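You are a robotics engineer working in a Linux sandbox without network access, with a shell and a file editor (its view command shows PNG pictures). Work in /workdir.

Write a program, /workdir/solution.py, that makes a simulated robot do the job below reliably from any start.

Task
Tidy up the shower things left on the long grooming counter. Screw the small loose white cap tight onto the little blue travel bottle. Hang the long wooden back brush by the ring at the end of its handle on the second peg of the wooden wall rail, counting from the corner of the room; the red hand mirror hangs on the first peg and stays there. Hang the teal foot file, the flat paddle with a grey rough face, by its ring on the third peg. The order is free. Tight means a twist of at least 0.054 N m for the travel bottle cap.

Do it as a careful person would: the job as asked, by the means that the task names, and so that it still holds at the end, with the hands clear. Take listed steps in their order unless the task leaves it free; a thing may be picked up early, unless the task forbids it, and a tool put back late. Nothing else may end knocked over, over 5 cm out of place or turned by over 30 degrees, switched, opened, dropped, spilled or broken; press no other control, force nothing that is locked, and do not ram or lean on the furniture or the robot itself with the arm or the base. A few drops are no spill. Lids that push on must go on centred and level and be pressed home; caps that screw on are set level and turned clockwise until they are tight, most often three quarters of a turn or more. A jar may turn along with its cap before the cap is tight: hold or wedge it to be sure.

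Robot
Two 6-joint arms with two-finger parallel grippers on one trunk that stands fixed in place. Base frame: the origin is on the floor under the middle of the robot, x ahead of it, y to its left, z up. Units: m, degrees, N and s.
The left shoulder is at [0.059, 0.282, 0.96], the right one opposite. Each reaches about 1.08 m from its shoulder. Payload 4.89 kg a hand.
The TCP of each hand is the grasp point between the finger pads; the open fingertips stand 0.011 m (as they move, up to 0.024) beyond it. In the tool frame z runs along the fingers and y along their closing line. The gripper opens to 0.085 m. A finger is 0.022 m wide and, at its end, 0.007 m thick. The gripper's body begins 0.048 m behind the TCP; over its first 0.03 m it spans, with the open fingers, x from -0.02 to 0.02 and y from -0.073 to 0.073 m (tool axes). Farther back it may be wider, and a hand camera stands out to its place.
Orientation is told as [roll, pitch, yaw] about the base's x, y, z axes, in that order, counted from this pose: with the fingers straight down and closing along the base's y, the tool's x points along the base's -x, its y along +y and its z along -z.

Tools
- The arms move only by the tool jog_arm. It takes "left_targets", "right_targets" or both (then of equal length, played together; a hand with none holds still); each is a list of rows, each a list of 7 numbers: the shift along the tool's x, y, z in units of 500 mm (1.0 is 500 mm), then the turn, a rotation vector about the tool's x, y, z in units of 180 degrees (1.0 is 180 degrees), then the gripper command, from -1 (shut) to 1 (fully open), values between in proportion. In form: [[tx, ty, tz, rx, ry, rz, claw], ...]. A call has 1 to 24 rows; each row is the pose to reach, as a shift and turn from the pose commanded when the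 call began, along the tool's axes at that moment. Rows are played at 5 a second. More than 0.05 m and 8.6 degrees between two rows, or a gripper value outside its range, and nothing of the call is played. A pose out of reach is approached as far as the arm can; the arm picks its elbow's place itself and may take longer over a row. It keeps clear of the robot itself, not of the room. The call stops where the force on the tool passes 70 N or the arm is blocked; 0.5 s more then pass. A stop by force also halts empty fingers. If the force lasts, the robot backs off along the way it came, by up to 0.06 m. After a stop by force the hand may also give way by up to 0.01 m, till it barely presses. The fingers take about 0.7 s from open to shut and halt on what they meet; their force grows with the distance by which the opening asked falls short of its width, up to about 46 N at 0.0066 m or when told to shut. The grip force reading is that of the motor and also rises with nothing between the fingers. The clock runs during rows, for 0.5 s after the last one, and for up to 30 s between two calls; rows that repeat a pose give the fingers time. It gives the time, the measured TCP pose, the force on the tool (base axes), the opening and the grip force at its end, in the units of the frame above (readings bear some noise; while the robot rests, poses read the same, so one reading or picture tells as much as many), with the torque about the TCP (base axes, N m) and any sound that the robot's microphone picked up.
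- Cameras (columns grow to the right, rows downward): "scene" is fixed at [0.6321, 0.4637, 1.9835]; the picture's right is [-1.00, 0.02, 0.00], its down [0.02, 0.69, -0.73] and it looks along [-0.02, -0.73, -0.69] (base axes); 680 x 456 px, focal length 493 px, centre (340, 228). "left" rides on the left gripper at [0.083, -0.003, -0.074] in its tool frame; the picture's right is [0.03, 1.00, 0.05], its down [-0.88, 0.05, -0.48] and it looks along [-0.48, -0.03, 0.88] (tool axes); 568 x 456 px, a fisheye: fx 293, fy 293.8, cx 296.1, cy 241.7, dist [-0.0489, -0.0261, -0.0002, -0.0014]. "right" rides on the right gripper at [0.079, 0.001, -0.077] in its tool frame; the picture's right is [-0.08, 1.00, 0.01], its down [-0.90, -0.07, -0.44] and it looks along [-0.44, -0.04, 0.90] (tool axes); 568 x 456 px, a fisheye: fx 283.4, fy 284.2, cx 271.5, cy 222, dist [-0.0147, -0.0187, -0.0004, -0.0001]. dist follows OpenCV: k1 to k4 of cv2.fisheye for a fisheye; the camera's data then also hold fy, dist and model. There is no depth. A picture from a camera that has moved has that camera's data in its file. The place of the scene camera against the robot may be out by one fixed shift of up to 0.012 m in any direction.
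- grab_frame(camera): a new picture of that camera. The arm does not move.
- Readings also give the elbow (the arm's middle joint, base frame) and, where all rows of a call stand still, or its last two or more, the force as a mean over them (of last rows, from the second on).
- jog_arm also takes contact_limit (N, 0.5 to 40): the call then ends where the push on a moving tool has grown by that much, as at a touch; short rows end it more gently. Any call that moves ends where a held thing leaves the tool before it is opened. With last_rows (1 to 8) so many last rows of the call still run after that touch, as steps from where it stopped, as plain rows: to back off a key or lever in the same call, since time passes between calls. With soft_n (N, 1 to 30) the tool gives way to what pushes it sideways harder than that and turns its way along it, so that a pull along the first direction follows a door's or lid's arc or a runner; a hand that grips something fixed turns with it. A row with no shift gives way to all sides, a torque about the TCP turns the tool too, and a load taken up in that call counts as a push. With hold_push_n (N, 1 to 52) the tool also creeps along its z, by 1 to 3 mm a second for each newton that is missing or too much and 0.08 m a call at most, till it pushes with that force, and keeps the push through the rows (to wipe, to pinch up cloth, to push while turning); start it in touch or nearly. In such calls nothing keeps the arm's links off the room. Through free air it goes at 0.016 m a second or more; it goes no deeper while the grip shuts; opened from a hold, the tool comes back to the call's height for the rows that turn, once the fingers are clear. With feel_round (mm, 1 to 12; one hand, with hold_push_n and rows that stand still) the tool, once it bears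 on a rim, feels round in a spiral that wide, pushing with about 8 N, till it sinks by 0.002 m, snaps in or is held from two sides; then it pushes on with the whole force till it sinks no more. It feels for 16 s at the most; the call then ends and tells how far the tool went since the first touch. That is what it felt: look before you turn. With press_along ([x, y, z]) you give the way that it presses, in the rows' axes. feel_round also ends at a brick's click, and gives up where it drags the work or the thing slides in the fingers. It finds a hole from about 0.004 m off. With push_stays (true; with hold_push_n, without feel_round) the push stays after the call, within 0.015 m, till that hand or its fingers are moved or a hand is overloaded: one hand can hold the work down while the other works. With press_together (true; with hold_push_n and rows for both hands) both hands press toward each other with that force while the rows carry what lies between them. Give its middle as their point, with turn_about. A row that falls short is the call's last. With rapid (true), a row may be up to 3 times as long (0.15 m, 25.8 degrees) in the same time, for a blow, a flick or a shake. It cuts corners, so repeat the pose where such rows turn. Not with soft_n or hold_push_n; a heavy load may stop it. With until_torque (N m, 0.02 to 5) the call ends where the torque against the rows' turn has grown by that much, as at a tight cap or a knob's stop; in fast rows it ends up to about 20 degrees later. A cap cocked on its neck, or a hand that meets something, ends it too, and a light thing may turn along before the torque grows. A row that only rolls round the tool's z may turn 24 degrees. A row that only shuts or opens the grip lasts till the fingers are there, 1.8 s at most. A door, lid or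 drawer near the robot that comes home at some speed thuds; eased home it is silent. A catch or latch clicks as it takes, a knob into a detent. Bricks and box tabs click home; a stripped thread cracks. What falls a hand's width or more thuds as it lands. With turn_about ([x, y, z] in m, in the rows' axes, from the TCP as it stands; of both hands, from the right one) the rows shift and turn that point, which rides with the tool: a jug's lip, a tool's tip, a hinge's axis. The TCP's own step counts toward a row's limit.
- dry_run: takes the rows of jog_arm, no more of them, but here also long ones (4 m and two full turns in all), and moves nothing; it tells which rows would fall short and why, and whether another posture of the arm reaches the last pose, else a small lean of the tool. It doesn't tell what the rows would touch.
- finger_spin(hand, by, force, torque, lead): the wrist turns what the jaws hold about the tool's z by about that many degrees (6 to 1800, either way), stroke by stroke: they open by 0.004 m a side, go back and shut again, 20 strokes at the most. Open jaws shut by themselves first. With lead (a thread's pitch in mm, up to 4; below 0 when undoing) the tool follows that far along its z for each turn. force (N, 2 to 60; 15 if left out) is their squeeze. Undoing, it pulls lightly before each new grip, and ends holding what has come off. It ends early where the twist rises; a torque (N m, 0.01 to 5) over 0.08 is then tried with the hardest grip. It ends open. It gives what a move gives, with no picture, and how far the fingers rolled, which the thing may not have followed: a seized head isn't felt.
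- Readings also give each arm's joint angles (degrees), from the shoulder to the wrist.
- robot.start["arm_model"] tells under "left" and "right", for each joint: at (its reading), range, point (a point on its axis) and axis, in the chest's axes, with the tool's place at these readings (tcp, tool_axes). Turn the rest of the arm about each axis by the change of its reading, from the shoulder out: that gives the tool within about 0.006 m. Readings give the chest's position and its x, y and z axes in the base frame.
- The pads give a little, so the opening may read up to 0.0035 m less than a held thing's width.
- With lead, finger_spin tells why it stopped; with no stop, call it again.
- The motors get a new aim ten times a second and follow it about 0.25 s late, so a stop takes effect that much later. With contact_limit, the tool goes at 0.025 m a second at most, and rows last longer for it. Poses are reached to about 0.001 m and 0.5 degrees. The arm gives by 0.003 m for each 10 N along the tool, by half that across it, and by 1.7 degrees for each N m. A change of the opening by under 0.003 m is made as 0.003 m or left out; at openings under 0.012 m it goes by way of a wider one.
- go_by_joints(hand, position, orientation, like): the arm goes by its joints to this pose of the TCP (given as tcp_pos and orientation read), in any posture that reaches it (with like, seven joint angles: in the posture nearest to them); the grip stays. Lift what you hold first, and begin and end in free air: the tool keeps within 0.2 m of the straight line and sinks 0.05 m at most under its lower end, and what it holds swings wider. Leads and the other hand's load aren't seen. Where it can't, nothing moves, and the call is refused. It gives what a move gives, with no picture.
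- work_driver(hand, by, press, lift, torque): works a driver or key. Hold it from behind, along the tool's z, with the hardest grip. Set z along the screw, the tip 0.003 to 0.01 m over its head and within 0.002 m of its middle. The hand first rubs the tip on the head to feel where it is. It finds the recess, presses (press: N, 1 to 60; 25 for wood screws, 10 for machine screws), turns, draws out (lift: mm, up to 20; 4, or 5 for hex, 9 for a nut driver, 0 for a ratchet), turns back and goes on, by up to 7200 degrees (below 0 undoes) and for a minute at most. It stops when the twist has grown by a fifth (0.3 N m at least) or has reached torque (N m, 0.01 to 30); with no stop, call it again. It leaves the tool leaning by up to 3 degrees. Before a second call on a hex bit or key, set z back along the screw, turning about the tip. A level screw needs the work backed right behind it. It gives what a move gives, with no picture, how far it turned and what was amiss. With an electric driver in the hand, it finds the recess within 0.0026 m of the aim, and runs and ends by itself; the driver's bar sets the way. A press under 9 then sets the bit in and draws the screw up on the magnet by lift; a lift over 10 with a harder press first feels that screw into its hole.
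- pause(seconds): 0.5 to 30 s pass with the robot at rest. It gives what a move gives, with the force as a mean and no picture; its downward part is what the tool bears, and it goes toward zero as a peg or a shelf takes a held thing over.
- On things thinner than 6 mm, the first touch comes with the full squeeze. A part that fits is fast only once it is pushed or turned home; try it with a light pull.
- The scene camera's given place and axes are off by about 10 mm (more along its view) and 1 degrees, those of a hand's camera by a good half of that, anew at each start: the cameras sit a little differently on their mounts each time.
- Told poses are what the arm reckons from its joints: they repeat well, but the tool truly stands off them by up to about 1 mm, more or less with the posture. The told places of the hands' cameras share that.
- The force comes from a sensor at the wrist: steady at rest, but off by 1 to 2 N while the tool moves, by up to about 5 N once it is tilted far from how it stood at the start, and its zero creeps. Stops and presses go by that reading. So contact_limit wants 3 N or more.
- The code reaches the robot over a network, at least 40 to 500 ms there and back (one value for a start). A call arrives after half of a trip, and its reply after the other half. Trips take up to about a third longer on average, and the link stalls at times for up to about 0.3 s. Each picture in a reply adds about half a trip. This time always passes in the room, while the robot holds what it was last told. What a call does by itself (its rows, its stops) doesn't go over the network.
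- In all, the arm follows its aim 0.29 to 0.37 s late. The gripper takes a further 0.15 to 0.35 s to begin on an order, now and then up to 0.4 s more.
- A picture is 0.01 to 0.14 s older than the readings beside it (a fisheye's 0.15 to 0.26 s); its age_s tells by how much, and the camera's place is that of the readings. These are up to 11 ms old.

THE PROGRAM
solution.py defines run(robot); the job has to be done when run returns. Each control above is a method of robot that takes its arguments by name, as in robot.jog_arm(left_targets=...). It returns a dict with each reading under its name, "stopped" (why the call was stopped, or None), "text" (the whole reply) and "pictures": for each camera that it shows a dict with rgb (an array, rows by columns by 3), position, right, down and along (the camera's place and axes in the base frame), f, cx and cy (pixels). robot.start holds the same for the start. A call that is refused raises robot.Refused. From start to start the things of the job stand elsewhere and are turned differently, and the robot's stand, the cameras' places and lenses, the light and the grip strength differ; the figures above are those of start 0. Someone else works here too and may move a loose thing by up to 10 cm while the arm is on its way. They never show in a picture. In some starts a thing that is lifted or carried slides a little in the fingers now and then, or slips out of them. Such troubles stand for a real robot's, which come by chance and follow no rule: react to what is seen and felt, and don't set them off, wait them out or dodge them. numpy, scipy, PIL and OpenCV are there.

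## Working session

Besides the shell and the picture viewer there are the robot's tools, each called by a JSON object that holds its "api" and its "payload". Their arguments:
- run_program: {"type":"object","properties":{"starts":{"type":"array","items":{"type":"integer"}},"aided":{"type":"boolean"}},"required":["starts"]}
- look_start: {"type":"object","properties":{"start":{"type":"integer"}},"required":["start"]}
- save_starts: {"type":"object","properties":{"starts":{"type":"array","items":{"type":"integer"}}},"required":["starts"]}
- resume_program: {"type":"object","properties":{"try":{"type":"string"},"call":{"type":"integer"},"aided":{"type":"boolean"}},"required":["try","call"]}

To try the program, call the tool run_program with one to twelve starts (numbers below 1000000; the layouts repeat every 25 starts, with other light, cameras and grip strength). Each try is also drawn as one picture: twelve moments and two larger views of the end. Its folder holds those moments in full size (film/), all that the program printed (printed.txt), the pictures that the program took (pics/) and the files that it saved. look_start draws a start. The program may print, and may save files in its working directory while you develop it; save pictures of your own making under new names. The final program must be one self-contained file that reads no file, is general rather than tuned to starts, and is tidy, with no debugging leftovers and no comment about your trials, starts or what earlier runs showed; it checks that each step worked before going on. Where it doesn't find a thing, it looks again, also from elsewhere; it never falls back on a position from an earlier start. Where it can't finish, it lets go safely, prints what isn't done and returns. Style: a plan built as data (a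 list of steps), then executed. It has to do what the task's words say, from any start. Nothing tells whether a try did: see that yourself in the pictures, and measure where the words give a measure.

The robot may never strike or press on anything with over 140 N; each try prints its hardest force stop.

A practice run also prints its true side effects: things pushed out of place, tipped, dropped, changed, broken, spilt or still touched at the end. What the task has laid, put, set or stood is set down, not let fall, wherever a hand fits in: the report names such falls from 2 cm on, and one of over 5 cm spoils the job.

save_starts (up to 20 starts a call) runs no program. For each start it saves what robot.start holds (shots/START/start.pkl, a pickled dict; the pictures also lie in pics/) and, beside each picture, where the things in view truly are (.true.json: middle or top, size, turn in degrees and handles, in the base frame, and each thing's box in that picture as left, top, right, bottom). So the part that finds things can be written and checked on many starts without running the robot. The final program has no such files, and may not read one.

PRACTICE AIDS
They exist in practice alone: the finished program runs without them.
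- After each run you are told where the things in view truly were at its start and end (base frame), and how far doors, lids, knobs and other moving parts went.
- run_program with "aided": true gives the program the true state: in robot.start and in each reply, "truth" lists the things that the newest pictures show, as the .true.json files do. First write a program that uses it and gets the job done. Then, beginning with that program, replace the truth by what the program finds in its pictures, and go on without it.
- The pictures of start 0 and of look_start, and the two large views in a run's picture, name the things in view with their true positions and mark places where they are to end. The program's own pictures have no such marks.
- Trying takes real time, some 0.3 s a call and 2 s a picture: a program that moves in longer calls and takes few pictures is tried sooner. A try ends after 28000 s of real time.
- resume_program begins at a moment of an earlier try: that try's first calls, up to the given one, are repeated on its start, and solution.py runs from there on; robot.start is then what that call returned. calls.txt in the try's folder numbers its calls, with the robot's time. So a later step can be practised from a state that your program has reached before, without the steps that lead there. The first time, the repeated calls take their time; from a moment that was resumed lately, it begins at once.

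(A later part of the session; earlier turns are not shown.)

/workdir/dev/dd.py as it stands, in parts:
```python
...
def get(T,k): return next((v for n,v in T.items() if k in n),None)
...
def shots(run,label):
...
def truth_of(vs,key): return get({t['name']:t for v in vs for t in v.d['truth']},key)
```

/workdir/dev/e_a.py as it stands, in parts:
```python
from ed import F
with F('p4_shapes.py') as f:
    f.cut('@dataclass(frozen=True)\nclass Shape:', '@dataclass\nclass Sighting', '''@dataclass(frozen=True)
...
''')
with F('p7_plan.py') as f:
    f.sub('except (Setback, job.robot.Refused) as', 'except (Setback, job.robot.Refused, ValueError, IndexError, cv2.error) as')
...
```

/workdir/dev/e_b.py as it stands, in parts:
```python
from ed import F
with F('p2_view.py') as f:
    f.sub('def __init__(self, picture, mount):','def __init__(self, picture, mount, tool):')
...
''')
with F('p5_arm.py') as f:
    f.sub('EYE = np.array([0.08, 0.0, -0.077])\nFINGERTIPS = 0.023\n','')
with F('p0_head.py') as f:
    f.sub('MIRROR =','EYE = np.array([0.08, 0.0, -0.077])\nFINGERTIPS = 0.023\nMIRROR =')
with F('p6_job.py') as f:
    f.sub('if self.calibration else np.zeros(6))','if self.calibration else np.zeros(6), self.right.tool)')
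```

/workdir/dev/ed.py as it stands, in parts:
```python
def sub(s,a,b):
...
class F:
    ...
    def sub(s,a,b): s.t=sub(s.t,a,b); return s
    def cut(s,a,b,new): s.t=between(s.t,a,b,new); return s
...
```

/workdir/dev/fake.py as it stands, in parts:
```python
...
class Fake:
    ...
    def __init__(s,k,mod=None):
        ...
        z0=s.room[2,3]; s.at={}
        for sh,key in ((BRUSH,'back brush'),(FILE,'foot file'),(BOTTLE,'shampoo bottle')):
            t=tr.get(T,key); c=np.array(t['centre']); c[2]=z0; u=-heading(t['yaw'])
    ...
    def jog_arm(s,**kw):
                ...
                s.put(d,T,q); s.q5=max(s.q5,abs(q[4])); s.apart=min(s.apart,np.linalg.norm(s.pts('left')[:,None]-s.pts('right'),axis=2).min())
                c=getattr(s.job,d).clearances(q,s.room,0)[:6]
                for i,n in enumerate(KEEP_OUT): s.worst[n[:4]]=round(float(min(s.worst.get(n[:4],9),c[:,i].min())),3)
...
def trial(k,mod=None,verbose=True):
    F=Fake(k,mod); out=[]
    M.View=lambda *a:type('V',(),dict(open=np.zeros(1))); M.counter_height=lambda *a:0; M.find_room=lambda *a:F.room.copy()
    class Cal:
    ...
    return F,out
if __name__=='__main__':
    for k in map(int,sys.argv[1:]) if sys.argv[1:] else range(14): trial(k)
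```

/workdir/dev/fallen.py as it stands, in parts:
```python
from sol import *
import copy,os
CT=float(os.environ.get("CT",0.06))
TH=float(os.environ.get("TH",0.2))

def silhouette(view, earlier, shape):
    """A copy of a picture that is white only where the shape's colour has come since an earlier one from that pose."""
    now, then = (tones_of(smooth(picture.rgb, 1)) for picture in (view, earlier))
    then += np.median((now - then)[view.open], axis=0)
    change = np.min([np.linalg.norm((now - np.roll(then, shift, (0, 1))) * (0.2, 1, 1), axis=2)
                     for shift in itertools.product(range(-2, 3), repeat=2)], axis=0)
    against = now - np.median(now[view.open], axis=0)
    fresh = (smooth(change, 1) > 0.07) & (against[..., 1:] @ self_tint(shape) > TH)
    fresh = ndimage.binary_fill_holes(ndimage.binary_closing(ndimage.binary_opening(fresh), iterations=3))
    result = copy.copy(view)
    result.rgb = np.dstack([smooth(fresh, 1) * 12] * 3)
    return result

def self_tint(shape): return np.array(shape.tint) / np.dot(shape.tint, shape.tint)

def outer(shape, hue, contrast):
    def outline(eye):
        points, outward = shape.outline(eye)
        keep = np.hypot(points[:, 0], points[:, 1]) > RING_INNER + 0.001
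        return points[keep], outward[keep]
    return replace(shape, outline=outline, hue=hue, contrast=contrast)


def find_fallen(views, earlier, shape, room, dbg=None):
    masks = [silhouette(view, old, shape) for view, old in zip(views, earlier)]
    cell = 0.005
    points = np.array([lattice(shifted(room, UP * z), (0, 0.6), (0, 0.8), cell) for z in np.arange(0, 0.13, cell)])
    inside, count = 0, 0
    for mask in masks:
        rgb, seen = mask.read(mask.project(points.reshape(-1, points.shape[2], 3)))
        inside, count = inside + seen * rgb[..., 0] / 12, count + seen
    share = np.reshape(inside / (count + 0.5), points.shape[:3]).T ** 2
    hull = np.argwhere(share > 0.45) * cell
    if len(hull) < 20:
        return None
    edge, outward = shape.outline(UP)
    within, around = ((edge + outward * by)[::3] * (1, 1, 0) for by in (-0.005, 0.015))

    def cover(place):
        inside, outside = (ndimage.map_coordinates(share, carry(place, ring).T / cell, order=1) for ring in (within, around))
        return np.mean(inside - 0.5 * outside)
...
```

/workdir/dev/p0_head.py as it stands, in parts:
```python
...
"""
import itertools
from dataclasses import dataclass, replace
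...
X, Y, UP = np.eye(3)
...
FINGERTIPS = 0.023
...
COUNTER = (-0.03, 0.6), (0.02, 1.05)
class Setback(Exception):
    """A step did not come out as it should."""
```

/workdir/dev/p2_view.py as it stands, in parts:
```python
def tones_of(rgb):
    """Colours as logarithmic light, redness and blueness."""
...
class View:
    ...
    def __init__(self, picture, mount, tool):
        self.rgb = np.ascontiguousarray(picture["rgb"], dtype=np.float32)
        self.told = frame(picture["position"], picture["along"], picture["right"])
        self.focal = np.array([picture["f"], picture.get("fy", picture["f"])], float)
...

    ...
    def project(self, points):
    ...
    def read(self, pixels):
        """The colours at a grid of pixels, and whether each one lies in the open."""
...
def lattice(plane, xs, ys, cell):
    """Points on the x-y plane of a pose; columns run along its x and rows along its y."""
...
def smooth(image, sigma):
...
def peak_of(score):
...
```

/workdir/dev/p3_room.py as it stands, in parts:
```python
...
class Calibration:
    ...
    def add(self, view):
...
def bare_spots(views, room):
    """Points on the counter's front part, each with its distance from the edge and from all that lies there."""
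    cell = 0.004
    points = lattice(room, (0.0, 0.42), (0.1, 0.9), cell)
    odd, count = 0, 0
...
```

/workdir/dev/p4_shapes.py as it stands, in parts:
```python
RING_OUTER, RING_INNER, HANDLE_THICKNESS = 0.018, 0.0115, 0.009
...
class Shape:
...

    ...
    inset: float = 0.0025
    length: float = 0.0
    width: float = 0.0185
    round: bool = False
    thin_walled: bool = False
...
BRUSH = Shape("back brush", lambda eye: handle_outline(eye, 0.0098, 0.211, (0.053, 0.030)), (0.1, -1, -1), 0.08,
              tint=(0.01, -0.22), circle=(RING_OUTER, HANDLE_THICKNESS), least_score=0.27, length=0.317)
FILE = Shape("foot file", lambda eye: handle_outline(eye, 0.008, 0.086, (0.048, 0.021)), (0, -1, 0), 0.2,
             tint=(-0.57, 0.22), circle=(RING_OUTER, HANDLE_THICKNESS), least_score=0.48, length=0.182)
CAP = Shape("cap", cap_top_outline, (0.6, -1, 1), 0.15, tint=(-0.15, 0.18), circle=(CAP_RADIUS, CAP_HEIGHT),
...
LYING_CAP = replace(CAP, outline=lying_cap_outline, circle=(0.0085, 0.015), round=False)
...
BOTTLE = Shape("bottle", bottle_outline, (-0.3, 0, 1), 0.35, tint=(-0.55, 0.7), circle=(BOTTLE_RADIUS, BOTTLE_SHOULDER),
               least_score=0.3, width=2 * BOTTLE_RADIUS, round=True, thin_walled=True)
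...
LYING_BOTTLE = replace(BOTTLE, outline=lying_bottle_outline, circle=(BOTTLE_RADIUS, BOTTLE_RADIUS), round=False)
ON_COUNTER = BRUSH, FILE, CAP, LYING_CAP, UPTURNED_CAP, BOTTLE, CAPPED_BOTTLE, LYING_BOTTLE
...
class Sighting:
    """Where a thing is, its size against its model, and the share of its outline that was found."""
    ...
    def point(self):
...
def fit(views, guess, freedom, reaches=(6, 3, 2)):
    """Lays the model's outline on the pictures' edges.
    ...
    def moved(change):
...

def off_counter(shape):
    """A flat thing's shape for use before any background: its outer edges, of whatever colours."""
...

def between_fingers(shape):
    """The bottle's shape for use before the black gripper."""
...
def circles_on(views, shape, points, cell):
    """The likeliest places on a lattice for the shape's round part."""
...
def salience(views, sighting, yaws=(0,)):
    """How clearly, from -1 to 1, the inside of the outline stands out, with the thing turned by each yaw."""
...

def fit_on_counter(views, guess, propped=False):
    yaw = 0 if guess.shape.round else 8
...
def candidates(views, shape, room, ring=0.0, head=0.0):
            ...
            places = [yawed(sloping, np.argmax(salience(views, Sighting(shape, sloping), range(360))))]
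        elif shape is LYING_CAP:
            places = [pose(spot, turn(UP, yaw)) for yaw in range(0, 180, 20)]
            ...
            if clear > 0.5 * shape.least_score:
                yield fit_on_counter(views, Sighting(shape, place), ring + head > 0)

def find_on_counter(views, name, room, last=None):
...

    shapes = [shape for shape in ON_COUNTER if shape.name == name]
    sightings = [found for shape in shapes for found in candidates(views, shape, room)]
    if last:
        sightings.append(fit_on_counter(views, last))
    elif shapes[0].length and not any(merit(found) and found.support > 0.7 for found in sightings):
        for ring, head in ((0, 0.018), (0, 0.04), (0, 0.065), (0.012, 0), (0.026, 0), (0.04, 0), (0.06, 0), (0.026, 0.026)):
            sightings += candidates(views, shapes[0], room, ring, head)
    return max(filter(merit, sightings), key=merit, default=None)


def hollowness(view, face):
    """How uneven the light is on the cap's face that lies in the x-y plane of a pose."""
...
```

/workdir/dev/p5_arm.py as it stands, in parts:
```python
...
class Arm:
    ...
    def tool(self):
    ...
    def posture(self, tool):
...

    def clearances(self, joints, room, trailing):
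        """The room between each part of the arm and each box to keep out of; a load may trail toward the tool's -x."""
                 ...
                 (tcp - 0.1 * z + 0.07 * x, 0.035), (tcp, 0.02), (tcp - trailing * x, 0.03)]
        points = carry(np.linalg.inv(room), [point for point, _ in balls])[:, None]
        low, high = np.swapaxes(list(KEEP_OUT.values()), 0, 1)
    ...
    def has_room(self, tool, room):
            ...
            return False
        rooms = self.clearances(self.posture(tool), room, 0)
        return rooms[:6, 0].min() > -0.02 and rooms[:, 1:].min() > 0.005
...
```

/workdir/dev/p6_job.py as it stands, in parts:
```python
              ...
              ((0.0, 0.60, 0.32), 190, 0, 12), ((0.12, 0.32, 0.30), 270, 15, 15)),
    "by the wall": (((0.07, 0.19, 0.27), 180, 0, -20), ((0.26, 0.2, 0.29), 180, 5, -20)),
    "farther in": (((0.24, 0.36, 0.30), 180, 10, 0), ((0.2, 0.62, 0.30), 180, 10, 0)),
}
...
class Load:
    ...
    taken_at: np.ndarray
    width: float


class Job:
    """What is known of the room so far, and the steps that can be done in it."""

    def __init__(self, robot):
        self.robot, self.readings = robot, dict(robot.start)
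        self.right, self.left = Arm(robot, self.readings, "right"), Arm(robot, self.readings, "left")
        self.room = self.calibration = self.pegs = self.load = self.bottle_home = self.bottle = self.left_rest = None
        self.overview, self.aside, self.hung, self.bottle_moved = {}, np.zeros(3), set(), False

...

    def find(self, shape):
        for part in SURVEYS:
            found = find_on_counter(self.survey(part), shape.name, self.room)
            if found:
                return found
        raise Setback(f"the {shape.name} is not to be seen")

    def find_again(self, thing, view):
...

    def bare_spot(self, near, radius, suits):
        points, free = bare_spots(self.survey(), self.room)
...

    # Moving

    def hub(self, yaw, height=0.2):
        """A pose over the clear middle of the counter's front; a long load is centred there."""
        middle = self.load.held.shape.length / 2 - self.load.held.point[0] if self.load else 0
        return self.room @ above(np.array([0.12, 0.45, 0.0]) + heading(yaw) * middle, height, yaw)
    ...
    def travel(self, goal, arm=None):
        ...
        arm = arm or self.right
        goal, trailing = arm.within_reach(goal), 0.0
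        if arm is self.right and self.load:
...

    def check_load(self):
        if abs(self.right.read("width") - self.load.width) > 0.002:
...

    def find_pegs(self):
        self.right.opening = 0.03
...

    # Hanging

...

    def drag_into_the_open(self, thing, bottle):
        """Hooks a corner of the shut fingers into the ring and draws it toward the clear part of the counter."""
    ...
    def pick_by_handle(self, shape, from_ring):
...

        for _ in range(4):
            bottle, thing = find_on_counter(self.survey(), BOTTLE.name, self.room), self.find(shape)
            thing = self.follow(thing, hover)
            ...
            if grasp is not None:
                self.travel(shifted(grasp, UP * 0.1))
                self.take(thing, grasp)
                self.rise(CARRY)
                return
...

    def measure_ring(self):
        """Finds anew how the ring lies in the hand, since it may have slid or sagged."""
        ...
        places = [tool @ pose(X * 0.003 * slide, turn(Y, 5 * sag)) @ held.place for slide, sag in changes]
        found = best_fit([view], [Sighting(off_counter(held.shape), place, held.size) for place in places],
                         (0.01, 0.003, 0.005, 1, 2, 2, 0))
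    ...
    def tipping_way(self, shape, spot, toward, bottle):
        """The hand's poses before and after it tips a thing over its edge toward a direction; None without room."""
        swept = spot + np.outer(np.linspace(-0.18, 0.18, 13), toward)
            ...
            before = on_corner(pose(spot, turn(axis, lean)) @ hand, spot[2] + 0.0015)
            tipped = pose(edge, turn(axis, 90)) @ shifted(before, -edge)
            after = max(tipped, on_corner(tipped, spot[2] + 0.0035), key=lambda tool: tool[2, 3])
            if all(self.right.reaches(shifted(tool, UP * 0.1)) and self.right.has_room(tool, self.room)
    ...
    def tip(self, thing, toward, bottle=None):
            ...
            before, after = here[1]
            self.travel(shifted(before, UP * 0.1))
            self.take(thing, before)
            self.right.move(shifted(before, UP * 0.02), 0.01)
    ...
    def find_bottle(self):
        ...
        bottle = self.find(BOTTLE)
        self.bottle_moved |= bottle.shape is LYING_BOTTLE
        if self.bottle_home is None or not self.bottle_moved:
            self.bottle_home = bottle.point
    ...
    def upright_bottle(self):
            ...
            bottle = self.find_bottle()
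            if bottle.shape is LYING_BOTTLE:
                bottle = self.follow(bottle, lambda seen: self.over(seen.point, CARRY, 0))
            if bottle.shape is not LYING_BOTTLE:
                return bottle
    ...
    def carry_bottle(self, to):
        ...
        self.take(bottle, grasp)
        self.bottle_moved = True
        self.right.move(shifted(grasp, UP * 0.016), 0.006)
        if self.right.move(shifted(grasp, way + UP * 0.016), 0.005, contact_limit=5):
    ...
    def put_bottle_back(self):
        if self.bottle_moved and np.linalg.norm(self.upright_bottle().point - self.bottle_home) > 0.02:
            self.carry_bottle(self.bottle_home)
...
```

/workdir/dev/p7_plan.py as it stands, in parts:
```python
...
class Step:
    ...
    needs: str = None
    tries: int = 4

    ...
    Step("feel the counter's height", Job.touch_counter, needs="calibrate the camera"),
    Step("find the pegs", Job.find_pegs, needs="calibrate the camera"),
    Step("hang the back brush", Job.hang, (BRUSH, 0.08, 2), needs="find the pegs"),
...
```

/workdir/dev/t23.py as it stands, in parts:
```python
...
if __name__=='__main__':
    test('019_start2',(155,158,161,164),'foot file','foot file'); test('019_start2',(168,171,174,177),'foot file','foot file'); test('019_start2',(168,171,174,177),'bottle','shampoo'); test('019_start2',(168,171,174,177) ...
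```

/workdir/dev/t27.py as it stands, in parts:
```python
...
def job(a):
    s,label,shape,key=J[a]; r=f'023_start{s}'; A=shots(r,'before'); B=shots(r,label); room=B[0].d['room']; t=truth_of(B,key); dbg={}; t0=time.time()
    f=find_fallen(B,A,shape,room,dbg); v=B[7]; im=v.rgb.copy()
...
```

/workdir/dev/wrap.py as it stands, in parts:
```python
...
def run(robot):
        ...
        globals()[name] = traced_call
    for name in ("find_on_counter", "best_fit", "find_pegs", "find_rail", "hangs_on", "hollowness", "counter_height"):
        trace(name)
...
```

```bash
cd /workdir/dev && cat > e_c.py <<'P'
from ed import F
with F('p0_head.py') as f:
    f.sub('import itertools','import copy\nimport itertools')
with F('p2_view.py') as f:
    f.sub('''        self.rgb = np.ascontiguousarray(picture["rgb"], dtype=np.float32)
''','''        self.rgb, self.tool = np.ascontiguousarray(picture["rgb"], dtype=np.float32), tool
''')
with F('p3_room.py') as f:
    f.sub('points = lattice(room, (0.0, 0.42), (0.1, 0.9), cell)','points = lattice(room, (0.0, 0.46), (0.01, 0.9), cell)')
with F('p4_shapes.py') as f:
    f.sub('''    length: float = 0.0
''','''    length: float = 0.0
    neck: float = 0.0
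''')
    f.sub('length=0.317)','length=0.317, neck=0.211)').sub('length=0.182)','length=0.182, neck=0.086)')
    f.cut('def off_counter','def between_fingers','''def outer_edges(shape, length, hue=None, contrast=0.06):
    """A long thing's outer edges up to a length from its ring; without a hue, before any background."""
    def outline(eye):
        points, outward = shape.outline(eye)
        outer = (np.hypot(points[:, 0], points[:, 1]) > RING_INNER + 0.001) & (points[:, 0] > -length)
        return points[outer], outward[outer]

    return replace(shape, outline=outline, hue=hue, contrast=contrast)


''')
    f.cut('def fit_on_counter','        elif shape is LYING_CAP','''def fit_on_counter(views, guess):
    lying = not guess.shape.round
    return fit(views, guess, (0.01, 0.01, 0, 0, 0, 8 * lying, 0 if guess.shape is LYING_BOTTLE else 0.02))


def candidates(views, shape, room):
    """Fits of a shape at its likeliest places on the counter."""
    for spot in circles_on(views, shape, lattice(room, *COUNTER, 0.002), 0.002):
        places = [pose(spot)]
        if shape.length:
            ring = pose(spot + UP * HANDLE_THICKNESS / 2)
            places = [yawed(ring, np.argmax(salience(views, Sighting(shape, ring), range(360))))]
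''')
    f.sub('yield fit_on_counter(views, Sighting(shape, place), ring + head > 0)','yield fit_on_counter(views, Sighting(shape, place))')
    f.cut('    elif shapes[0].length and not any','    return max(filter(merit','')
    f.sub('''    shapes = [shape for shape in ON_COUNTER if shape.name == name]
    sightings = [found for shape in shapes for found in candidates(views, shape, room)]
''','''    sightings = [found for shape in ON_COUNTER if shape.name == name for found in candidates(views, shape, room)]
''')
    f.sub('def hollowness(','''def silhouette(view, earlier, shape):
    """A copy of a picture that is light only where the shape's tint has come since an earlier one from that pose."""
    now, then = (tones_of(smooth(picture.rgb, 1)) for picture in (view, earlier))
    then += np.median((now - then)[view.open], axis=0)
    change = np.min([np.linalg.norm((now - np.roll(then, shift, (0, 1))) * (0.2, 1, 1), axis=2)
                     for shift in itertools.product(range(-2, 3), repeat=2)], axis=0)
    tinted = (now - np.median(now[view.open], axis=0))[..., 1:] @ shape.tint > 0.3 * np.dot(shape.tint, shape.tint)
    fresh = ndimage.binary_closing(ndimage.binary_opening((smooth(change, 1) > 0.07) & tinted), iterations=3)
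    result = copy.copy(view)
    result.rgb = np.dstack([12 * smooth(ndimage.binary_fill_holes(fresh), 1)] * 3)
    return result


def hull_places(silhouettes, shape, room):
    """The likeliest poses of a long thing in the space that its silhouettes have in common."""
    cell = 0.005
    points = np.array([lattice(shifted(room, UP * z), (0, 0.6), (0, 0.8), cell) for z in np.arange(0, 0.13, cell)])
    inside, count = 0, 0.5
    for view in silhouettes:
        rgb, seen = view.read(view.project(points.reshape(-1, points.shape[2], 3)))
        inside, count = inside + seen * rgb[..., 0] / 12, count + seen
    hull = np.reshape(inside / count, points.shape[:3]).T ** 2
    edge, outward = shape.outline(UP)
    within, around = ((edge + outward * by)[::3] * (1, 1, 0) for by in (-0.005, 0.015))

    def cover(place, ring):
        return ndimage.map_coordinates(hull, carry(place, ring).T / cell, order=1).mean()

    cells, places, distinct = np.argwhere(hull > 0.45) * cell, [], []
    for head, other in np.random.default_rng(0).choice(cells, (8000, 2)) if len(cells) else ():
        if np.linalg.norm((other - head)[:2]) > 0.05:
            along = unit(other - head)
            places.append(frame(head + along * (shape.length - 0.05), UP - along * along[2], along))
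    for place in sorted(places, key=lambda place: 0.5 * cover(place, around) - cover(place, within)):
        if len(distinct) < 12 and all(np.any(np.greater(gap(place, other), (0.02, 6))) for other in distinct):
            distinct.append(place)
    return [room @ place for place in distinct]


def find_fallen(views, earlier, shape, room):
    """The sighting of a long thing that has come to lie in any way since the earlier pictures, or None."""
    def settled(place):
        guess = Sighting(outer_edges(shape, shape.length, (1, 0, 0), 0.2), place)
        rough = fit(silhouettes, guess, (0.02, 0.02, 0.02, 20, 8, 8, 0), (16, 8, 4))
        rough.shape = outer_edges(shape, shape.length, contrast=0.1)
        return fit(views, rough, (0.005, 0.005, 0.005, 10, 3, 3, 0), (6, 4, 2))

    silhouettes = [silhouette(view, before, shape) for view, before in zip(views, earlier)]
    best = Sighting(shape, room)
    for place in hull_places(silhouettes, shape, room):
        best = max(best, settled(place), key=lambda found: found.support)
    for roll in (0, 45, -45, 90, 0):
        best = max(best, settled(best.place @ pose(axes=turn(X, roll))), key=lambda found: found.support)
    face_up = best.place @ pose(axes=turn(X, 180 * (best.place[2, 2] < 0)))
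    return replace(best, shape=shape, place=face_up) if best.support > 0.68 else None


def hollowness(''')
with F('p5_arm.py') as f:
    f.cut('    def clearances','        points = carry(np.linalg.inv(room), [point','''    def clearances(self, joints, room, load=()):
        """The room between each box to keep out of and each part of the arm, or point of a load in the tool's axes."""
        _, elbow, wrist, centre, across, z, x = self.chain.bones(joints)
        tcp = centre + self.chain.hand * z
        balls = [(elbow, 0.07), (elbow + 0.138 * across, 0.07), ((elbow + wrist) / 2, 0.045), (wrist, 0.06),
                 (wrist + self.chain.offset * across, 0.06), (centre, 0.06), (tcp - 0.09 * z, 0.06),
                 (tcp - 0.1 * z + 0.07 * x, 0.035), (tcp, 0.02)]
        balls += [(carry(frame(tcp, z, x), point), 0.03) for point in load]
''')
    f.sub('self.clearances(self.posture(tool), room, 0)','self.clearances(self.posture(tool), room)')
    f.sub('room, trailing)','room, load)')
with F('p6_job.py') as f:
    f.cut('    "by the wall"','}\n','''    "back": (((0.10, 0.40, 0.26), -45, 50), ((0.10, 0.20, 0.30), -70, 36), ((0.22, 0.19, 0.24), -55, 38),
             ((0.33, 0.22, 0.30), -75, 32), ((0.28, 0.42, 0.30), -60, 42), ((0.2, 0.62, 0.30), 0, 30)),
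''')
    f.sub('''    width: float


class Job''','''    width: float

    @property
    def ends(self):
        return carry(self.held.place, [(0, 0, 0), (-self.held.shape.length, 0, 0)])


class Job''')
    f.sub('self.overview, self.aside, self.hung, self.bottle_moved = {}, np.zeros(3), set(), False','''self.overview, self.first_pictures, self.aside = {}, [], np.zeros(3)
        self.moved, self.hung = set(), set()''')
    f.sub('''        self.bottle_moved |= bottle.shape is LYING_BOTTLE
        if self.bottle_home is None or not self.bottle_moved:''','''        if bottle.shape is LYING_BOTTLE:
            self.moved.add(BOTTLE.name)
        if self.bottle_home is None or BOTTLE.name not in self.moved:''')
    f.sub('        self.bottle_moved = True\n','').sub('if self.bottle_moved and','if BOTTLE.name in self.moved and')
    f.sub('''    def find(self, shape):
        for part in SURVEYS:
            found = find_on_counter(self.survey(part), shape.name, self.room)
            if found:
                return found
        raise Setback(f"the {shape.name} is not to be seen")
''','''    def seek(self, shape):
        """A thing's sighting, or None; a long one that has been lifted is first sought by what has changed."""
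        found = None
        if shape.length and shape.name in self.moved and self.first_pictures:
            self.right.opening = 0.085
            views = [self.look_from(view.tool) for view in self.first_pictures]
            self.overview = {"front": views[:len(SURVEYS["front"])], "back": views[len(SURVEYS["front"]):]}
            found = find_fallen(views, self.first_pictures, shape, self.room)
        for part in SURVEYS:
            found = found or find_on_counter(self.survey(part), shape.name, self.room)
        return found

    def find(self, shape):
        found = self.seek(shape)
        if found is None:
            raise Setback(f"the {shape.name} is not to be seen")
        return found
''')
    f.cut('    def bare_spot','    # Moving\n','''    def bare_spot(self, near, radius, suits, length=0.0):
        """The nearest point that suits and has so much room round it, over a length along the counter."""
        points, free = bare_spots(self.survey(), self.room)
        free = ndimage.minimum_filter1d(free, 1 + int(length / np.linalg.norm(points[1, 0] - points[0, 0])), axis=0)
        for spot in sorted(points[free > radius], key=lambda point: np.linalg.norm(point - near)):
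            if suits(spot):
                return spot
        raise Setback("there is no bare place on the counter")

''')
    f.sub('middle = self.load.held.shape.length / 2 - self.load.held.point[0] if self.load else 0','middle = -self.load.ends[:, 0].mean() if self.load else 0')
    f.cut('        goal, trailing = arm.within_reach','    def check_load','''        goal, load = arm.within_reach(goal), self.load.ends if arm is self.right and self.load else ()
        yaw = bearing(arm.tool[:3, 1] @ self.room[:3, :3]) + 90
        for stop in [self.left_rest] if arm is self.left else [self.hub(yaw), self.hub(-90)]:
            if not arm.way_is_clear(goal, self.room, load):
                self._swing(arm, arm.within_reach(stop), load)
        self._swing(arm, goal, load)

    def _swing(self, arm, goal, load):
        if not arm.way_is_clear(goal, self.room, load):
            raise Setback(f"the {arm.side} arm has no clear way")
        arm.swing(arm.posture(goal), 0.025 if self.load else 0.04)

    def glide(self, by, **options):
        """Shifts the right hand as straight as its reach allows."""
        way = line(self.right.tool, shifted(self.right.tool, by), 0.012)
        return self.right.play([self.right.within_reach(step) for step in way], **options)

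    def rise(self, height):
        missing = self.room[2, 3] + height - self.right.tool[2, 3]
        if missing > 0.005:
            self.glide(UP * missing)

    def take(self, thing, grasp, in_view=True):
        """Comes down on a thing, and checks that the fingers shut on its width."""
        self.right.opening = thing.shape.opening
        self.travel(shifted(grasp, UP * 0.1))
        self.right.move(self.right.within_reach(shifted(grasp, UP * 0.05)), 0.02)
        if in_view:
            self.confirm(thing)
        if self.right.move(grasp, 0.004, contact_limit=5) and gap(self.right.tool, grasp)[0] > 0.003:
            raise Setback(f"the fingers met something beside the {thing.shape.name}")
        self.right.grip(thing.squeeze)
        if abs(self.right.read("width") - thing.shape.width) > 0.005:
            raise Setback(f"the fingers missed the {thing.shape.name}")
        held = np.linalg.inv(self.right.tool) @ thing.place
        held[1, 3] = 0
        self.load, self.overview = Load(replace(thing, place=held), grasp, self.right.read("width")), {}
        self.moved.add(thing.shape.name)

''')
    f.sub('''        self.travel(shifted(grasp, UP * 0.1))
        self.take(thing, grasp)
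''','''        self.take(thing, grasp)
''')
    f.sub('''            self.travel(shifted(before, UP * 0.1))
            self.take(thing, before)''','''            self.take(thing, before)''')
    f.sub('''    def find_pegs(self):''','''    def picture_counter(self):
        self.first_pictures = [view for part in SURVEYS for view in self.survey(part)]

    def find_pegs(self):''')
    f.cut('    # Hanging','    def drag_into_the_open','''    # Long things

    def handle_grasp(self, thing, from_ring, bottle):
        """For a thing that lies in the open, a grasp near the given distance from its ring, camera over the ring."""
        inward, _, height = carry(np.linalg.inv(self.room) @ thing.place, -X * from_ring)
        if inward > 0.27 or height > 0.02 or thing.place[2, 2] < 0.98:
            return None
        for twist, more in itertools.product((0, 5, -5), (0, -0.01, 0.012, -0.02)):
            tips = thing.place @ pose((-from_ring - more, 0, 0.0004 * abs(twist) - 0.003), turn(X, 180 + twist))
            grasp = tips @ pose(-UP * FINGERTIPS)
            if (self.right.reaches(grasp, shifted(grasp, UP * 0.035)) and self.right.has_room(grasp, self.room)
                    and clear_of(grasp, bottle)):
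                return grasp
        return None

    def cross_grasp(self, place, from_ring, twist, lean, half):
        """A grasp across a handle, as deep as the counter lets it be, and how far it reaches past the handle's middle."""
        along = place[:3, 0]
        tips = frame(carry(place, -X * from_ring), along * along[2] - UP, along)
        tips = tips @ pose(axes=turn(X, twist) @ turn(UP, half) @ turn(Y, lean))
        corners = carry(tips, list(itertools.product((-0.011, 0.011), (-0.025, 0.025), [0])))
        depth = min((self.room[2, 3] + 0.0015 - corners[:, 2].min()) / tips[2, 2], 0.008)
        return tips @ pose(UP * (depth - FINGERTIPS)), depth + 0.011 * abs(np.tan(np.radians(lean)))

    def any_hold(self, thing, bottle):
        """The arguments of the most upright cross grasp that has room, and bare counter under its fingers; or None."""
        points, free = bare_spots(self.survey() + self.survey("back"), self.room)
        roll = np.degrees(np.arctan(thing.place[2, 1] / thing.place[2, 2]))

        def crowding(from_ring):
            across = unit(np.cross(UP, thing.place[:3, 0])) * 0.022
            feet = carry(thing.place, -X * from_ring) + np.array([across, -across])
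            return sum(max(0.016 - free[peak_of(-np.linalg.norm(points - foot, axis=2))], 0) for foot in feet)

        def cost(hold):
            from_ring, twist, lean, _ = hold
            return places[from_ring] + abs(twist) + 0.4 * abs(lean) + abs((roll - twist + 45) % 90 - 45)

        places = {from_ring: 2500 * crowding(from_ring) - 100 * from_ring
                  for from_ring in np.arange(thing.shape.neck - 0.016, 0.03, -0.012)}
        for hold in sorted(itertools.product(places, range(-45, 46, 5), range(-36, 49, 12), (0, 180)), key=cost):
            grasp, depth = self.cross_grasp(thing.place, *hold)
            if (depth > 0.0005 and clear_of(grasp, bottle) and all(gap(grasp, tried)[0] > 0.015 for tried in self.tried)
                    and self.right.has_room(grasp, self.room) and self.right.has_room(shifted(grasp, UP * 0.1), self.room)):
                return hold
        return None

    def bring_into_the_open(self, thing, bottle):
        """Takes a long thing wherever its handle can be reached and lays it along the bare front of the counter."""
        hold = self.any_hold(thing, bottle)
        if hold is None:
            self.drag_by_ring(thing, bottle)
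            return
        from_ring, _, lean, half = hold
        grasp = self.cross_grasp(thing.place, *hold)[0]
        along = self.room[:3, 1] * np.sign(thing.place[:3, 0] @ self.room[:3, 1])
        spot = self.bare_spot(self.hub(0)[:3, 3], 0.03, lambda point: True, thing.shape.length)
        ring = frame(spot + along * thing.shape.length / 2 + UP * HANDLE_THICKNESS / 2, UP, along)
        if abs(grasp[:3, 1] @ thing.place[:3, 2]) > 0.7:
            thing = replace(thing, shape=replace(thing.shape, width=HANDLE_THICKNESS))
        self.tried.append(grasp)
        self.take(thing, grasp, in_view=False)
        self.rise(CARRY)
        middle = carry(self.right.tool, self.load.ends).mean(axis=0)
        if self.glide(carry(self.room, (0.14, 0.42, 0.17)) - middle, contact_limit=6):
            raise Setback(f"the {thing.shape.name} met something on its way")
        to = self.cross_grasp(ring, from_ring, 0, lean, half)[0]
        self.travel(shifted(to, UP * 0.15))
        self.set_down(self.right.within_reach(to))

''')
    f.sub('self.moved, self.hung = set(), set()','self.moved, self.hung, self.tried = set(), set(), []')
    f.sub('def drag_into_the_open','def drag_by_ring')
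    f.cut('        for _ in range(4):\n            bottle, thing = find_on','    def measure_ring','''        for _ in range(5):
            thing, bottle = self.find(shape), find_on_counter(self.survey(), BOTTLE.name, self.room)
            if self.handle_grasp(thing, from_ring, None) is not None:
                thing = self.follow(thing, hover)
                bottle = bottle and (find_on_counter([self.look()], BOTTLE.name, self.room, bottle) or bottle)
            grasp = self.handle_grasp(thing, from_ring, bottle)
            if grasp is not None:
                self.take(thing, grasp)
                self.rise(CARRY)
                return
            if self.handle_grasp(thing, from_ring, None) is None:
                self.bring_into_the_open(thing, bottle)
            else:
                self.shift_bottle(lambda spot: np.linalg.norm((spot - hover(thing)[:3, 3])[:2]) > 0.11)
        raise Setback(f"the {shape.name} cannot be reached")

    # Hanging

''')
    f.sub('off_counter(held.shape)','outer_edges(held.shape, 0.08)')
    f.sub('''            tipped = pose(edge, turn(axis, 90)) @ shifted(before, -edge)
''','''            tipped = pose(spot - toward * shape.width / 2, turn(axis, 90)) @ shifted(before, -edge)
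''')
    f.sub('tips a thing over its edge toward','tips a thing on the spot toward')
with F('p7_plan.py') as f:
    f.sub('''    Step("find the pegs"''','''    Step("picture the counter", Job.picture_counter, needs="calibrate the camera"),
    Step("find the pegs"''')
    f.sub('tries: int = 4','tries: int = 6')
with F('fake.py') as f:
    f.sub('clearances(q,s.room,0)','clearances(q,s.room)')
    f.sub("M.View=lambda *a:type('V',(),dict(open=np.zeros(1)))","M.View=lambda *a:type('V',(),dict(open=np.zeros(1),tool=a[2])); M.find_fallen=lambda *a:None")
with F('wrap.py') as f:
    f.sub('("find_on_counter", "best_fit"','("find_on_counter", "find_fallen", "best_fit"')
P
python3 e_c.py && ./mk.sh && python3 fake.py 0 3 && cat > t29.py <<'P'
# small things after falls
from dd import *; from sol import *; import sys,time
from multiprocessing import Pool
def scores(vs,name,room,t):
    tr={}; fa={}
    for sh in ON_COUNTER:
        if sh.name!=name: continue
        n=next(k for k,v in globals().items() if v is sh)[:4]
        for f in candidates(vs,sh,room):
            if abs(f.size-1)>0.15: continue
            d=tr if np.linalg.norm((f.point-t['centre'])[:2])<0.008 else fa; d[n]=max(d.get(n,0),round(float(f.support*salience(vs,f)[0]),2))
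    return f'{tr} false { {k:v for k,v in fa.items() if v>0.2} }'.replace("'",'')
def job(s):
    B=shots(f'023_start{s}','small'); room=B[0].d['room']; name,key={'cap':('cap','bottle cap'),'bottle':('bottle','shampoo bottle')}[sys.argv[1]]; t=truth_of(B,key)
    return f"{s} tilt {t['tilt']} at {carry(np.linalg.inv(room),t['centre'])*100} F {scores(B[:4],name,room,t)} | B {scores(B[4:],name,room,t)}"
if __name__=='__main__':
    for r in Pool(2).map(job,(26,27,28,29,31,32,33,34,35,38)): print(r)
P
python3 t29.py cap; python3 t29.py bottle
```

```text
0 t 356 97 q5 150 apart 0.18 [-0.024, 0.055, -0.005, 0.108, 0.067] ['0(27.0, 8.0, 0.0) turn 5', '1(27.0, 8.0, 0.0) turn 5', 'All done.']
3 t 461 129 q5 150 apart 0.18 [-0.024, 0.078, -0.003, 0.119, 0.078] ['0(31.5, 8.0, 0.0) turn 5', '1(31.5, 8.0, 0.0) turn 5', 'carry 0.066', 'All done.']
26 tilt 180 at [13.6 29.   0.6] F {CAP: 0.57, UPTU: 0.7} false {CAP: 0.37, LYIN: 0.44} | B {CAP: 0.63, UPTU: 0.92} false {CAP: 0.28, LYIN: 0.24}
27 tilt 90 at [21.4 65.   0.9] F {CAP: 0.45, LYIN: 0.82} false {CAP: 0.27, LYIN: 0.38} | B {CAP: 0.11, LYIN: 0.23} false {CAP: 0.28, LYIN: 0.28}
28 tilt 180 at [25.3 61.7  0.6] F {UPTU: 0.76} false {CAP: 0.28, LYIN: 0.31} | B {} false {CAP: 0.39, LYIN: 0.34}
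29 tilt 85 at [37.8 43.9  1. ] F {CAP: 0.54, LYIN: 0.9} false {CAP: 0.44, LYIN: 0.39} | B {CAP: 0.53, LYIN: 0.75} false {}
31 tilt 180 at [20.  47.7  0.6] F {CAP: 0.63, UPTU: 0.65} false {CAP: 0.28, LYIN: 0.37} | B {CAP: 0.36, UPTU: 0.8} false {CAP: 0.26, LYIN: 0.29}
32 tilt 90 at [11.1 55.3  1. ] F {CAP: 0.52, LYIN: 0.83} false {CAP: 0.38, LYIN: 0.4} | B {} false {CAP: 0.3, LYIN: 0.23}
33 tilt 90 at [10.4 64.4  0.9] F {CAP: 0.44, LYIN: 0.86} false {CAP: 0.27, LYIN: 0.26} | B {} false {CAP: 0.29, LYIN: 0.31}
34 tilt 83 at [ 8.6 28.6  0.8] F {CAP: 0.65, LYIN: 0.93, UPTU: 0.07} false {CAP: 0.27, LYIN: 0.25} | B {CAP: 0.4, LYIN: 0.67} false {CAP: 0.21, LYIN: 0.22}
35 tilt 0 at [ 7.1 53.4  0.6] F {CAP: 1.0, LYIN: 0.48} false {CAP: 0.29, LYIN: 0.35} | B {CAP: 0.24, LYIN: 0.15} false {LYIN: 0.25}
38 tilt 0 at [13.7 57.9  0.5] F {CAP: 1.0, LYIN: 0.46, UPTU: 0.13} false {CAP: 0.3, LYIN: 0.51} | B {} false {CAP: 0.3, LYIN: 0.32, UPTU: 0.27}
26 tilt 0 at [ 6.  29.6  3.9] F {BOTT: 0.78, CAPP: 0.28} false {} | B {BOTT: 0.65, CAPP: 0.23} false {}
27 tilt 90 at [ 3.4 55.5  1.4] F {LYIN: 0.67} false {LYIN: 0.32} | B {} false {}
28 tilt 0 at [30.  43.2  4. ] F {BOTT: 0.96, CAPP: 0.24, LYIN: 0.05} false {} | B {BOTT: 0.84, CAPP: 0.27} false {}
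29 tilt 90 at [32.8 32.7  1.5] F {LYIN: 0.25} false {} | B {LYIN: 0.03} false {}
31 tilt 90 at [ 3.6 36.9  1.4] F {LYIN: 0.46} false {} | B {} false {}
32 tilt 90 at [23.3 63.8  1.5] F {LYIN: 0.63} false {LYIN: 0.28} | B {} false {}
33 tilt 90 at [ 6.3 66.5  1.4] F {LYIN: 0.79} false {LYIN: 0.4} | B {} false {}
34 tilt 90 at [ 4.1 30.3  1.4] F {LYIN: 0.29} false {} | B {LYIN: 0.16} false {}
35 tilt 90 at [14.1 46.   1.4] F {LYIN: 0.49} false {} | B {LYIN: 0.29} false {}
38 tilt 90 at [21.8 63.8  1.3] F {LYIN: 0.19} false {} | B {} false {}
```

```bash
cd /workdir/dev && ls && cat mk.sh inj.sh && wc -l p*.py
```

```text
bak
base.py
cal.pkl
calib0.py
dd.py
e1.py
e10.py
e11.py
e12.py
e13.py
e14.py
e2.py
e3.py
e4.py
e5.py
e6.py
e7.py
e8.py
e9.py
e_a.py
e_b.py
e_c.py
ed.py
explib.py
fake.py
fallen.py
inj.sh
mk.sh
mont.py
p0_head.py
p1_geometry.py
p2_view.py
p3_room.py
p4_shapes.py
p5_arm.py
p6_job.py
p7_plan.py
show.py
sol.py
t1.py
t10.py
t11.py
t12.py
t13.py
t14.py
t15.py
t16.py
t17.py
t18.py
t19.py
t2.py
t20.py
t21.py
t22.py
t23.py
t24.py
t25.py
t26.py
t27.py
t28.py
t29.py
t3.py
t4.py
t5.py
t6.py
t7.py
t8.py
t9.py
tr.py
wrap.py
x1.py
x2.py
x3.py
x7.npy
#!/bin/bash
# builds /workdir/dev/sol.py from the parts
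cd /workdir/dev; python3 - <<'P'
import glob
open('sol.py','w').write('\n\n\n'.join(open(f).read().strip('\n') for f in sorted(glob.glob('p[0-9]_*.py')))+'\n')
P
#!/bin/bash
# usage: inj.sh 'python dict of faults'
cd /workdir/dev; ./mk.sh; python3 - "$1" <<'Q'
import sys
open('../solution.py','w').write(open('sol.py').read()+open('x2.py').read().replace('@FAULTS@',sys.argv[1])+open('wrap.py').read())
Q
python3 -c "import sys; sys.path.insert(0,'/workdir'); import solution"
   27 p0_head.py
  114 p1_geometry.py
   88 p2_view.py
  105 p3_room.py
  423 p4_shapes.py
  119 p5_arm.py
  700 p6_job.py
   45 p7_plan.py
 1621 total
```

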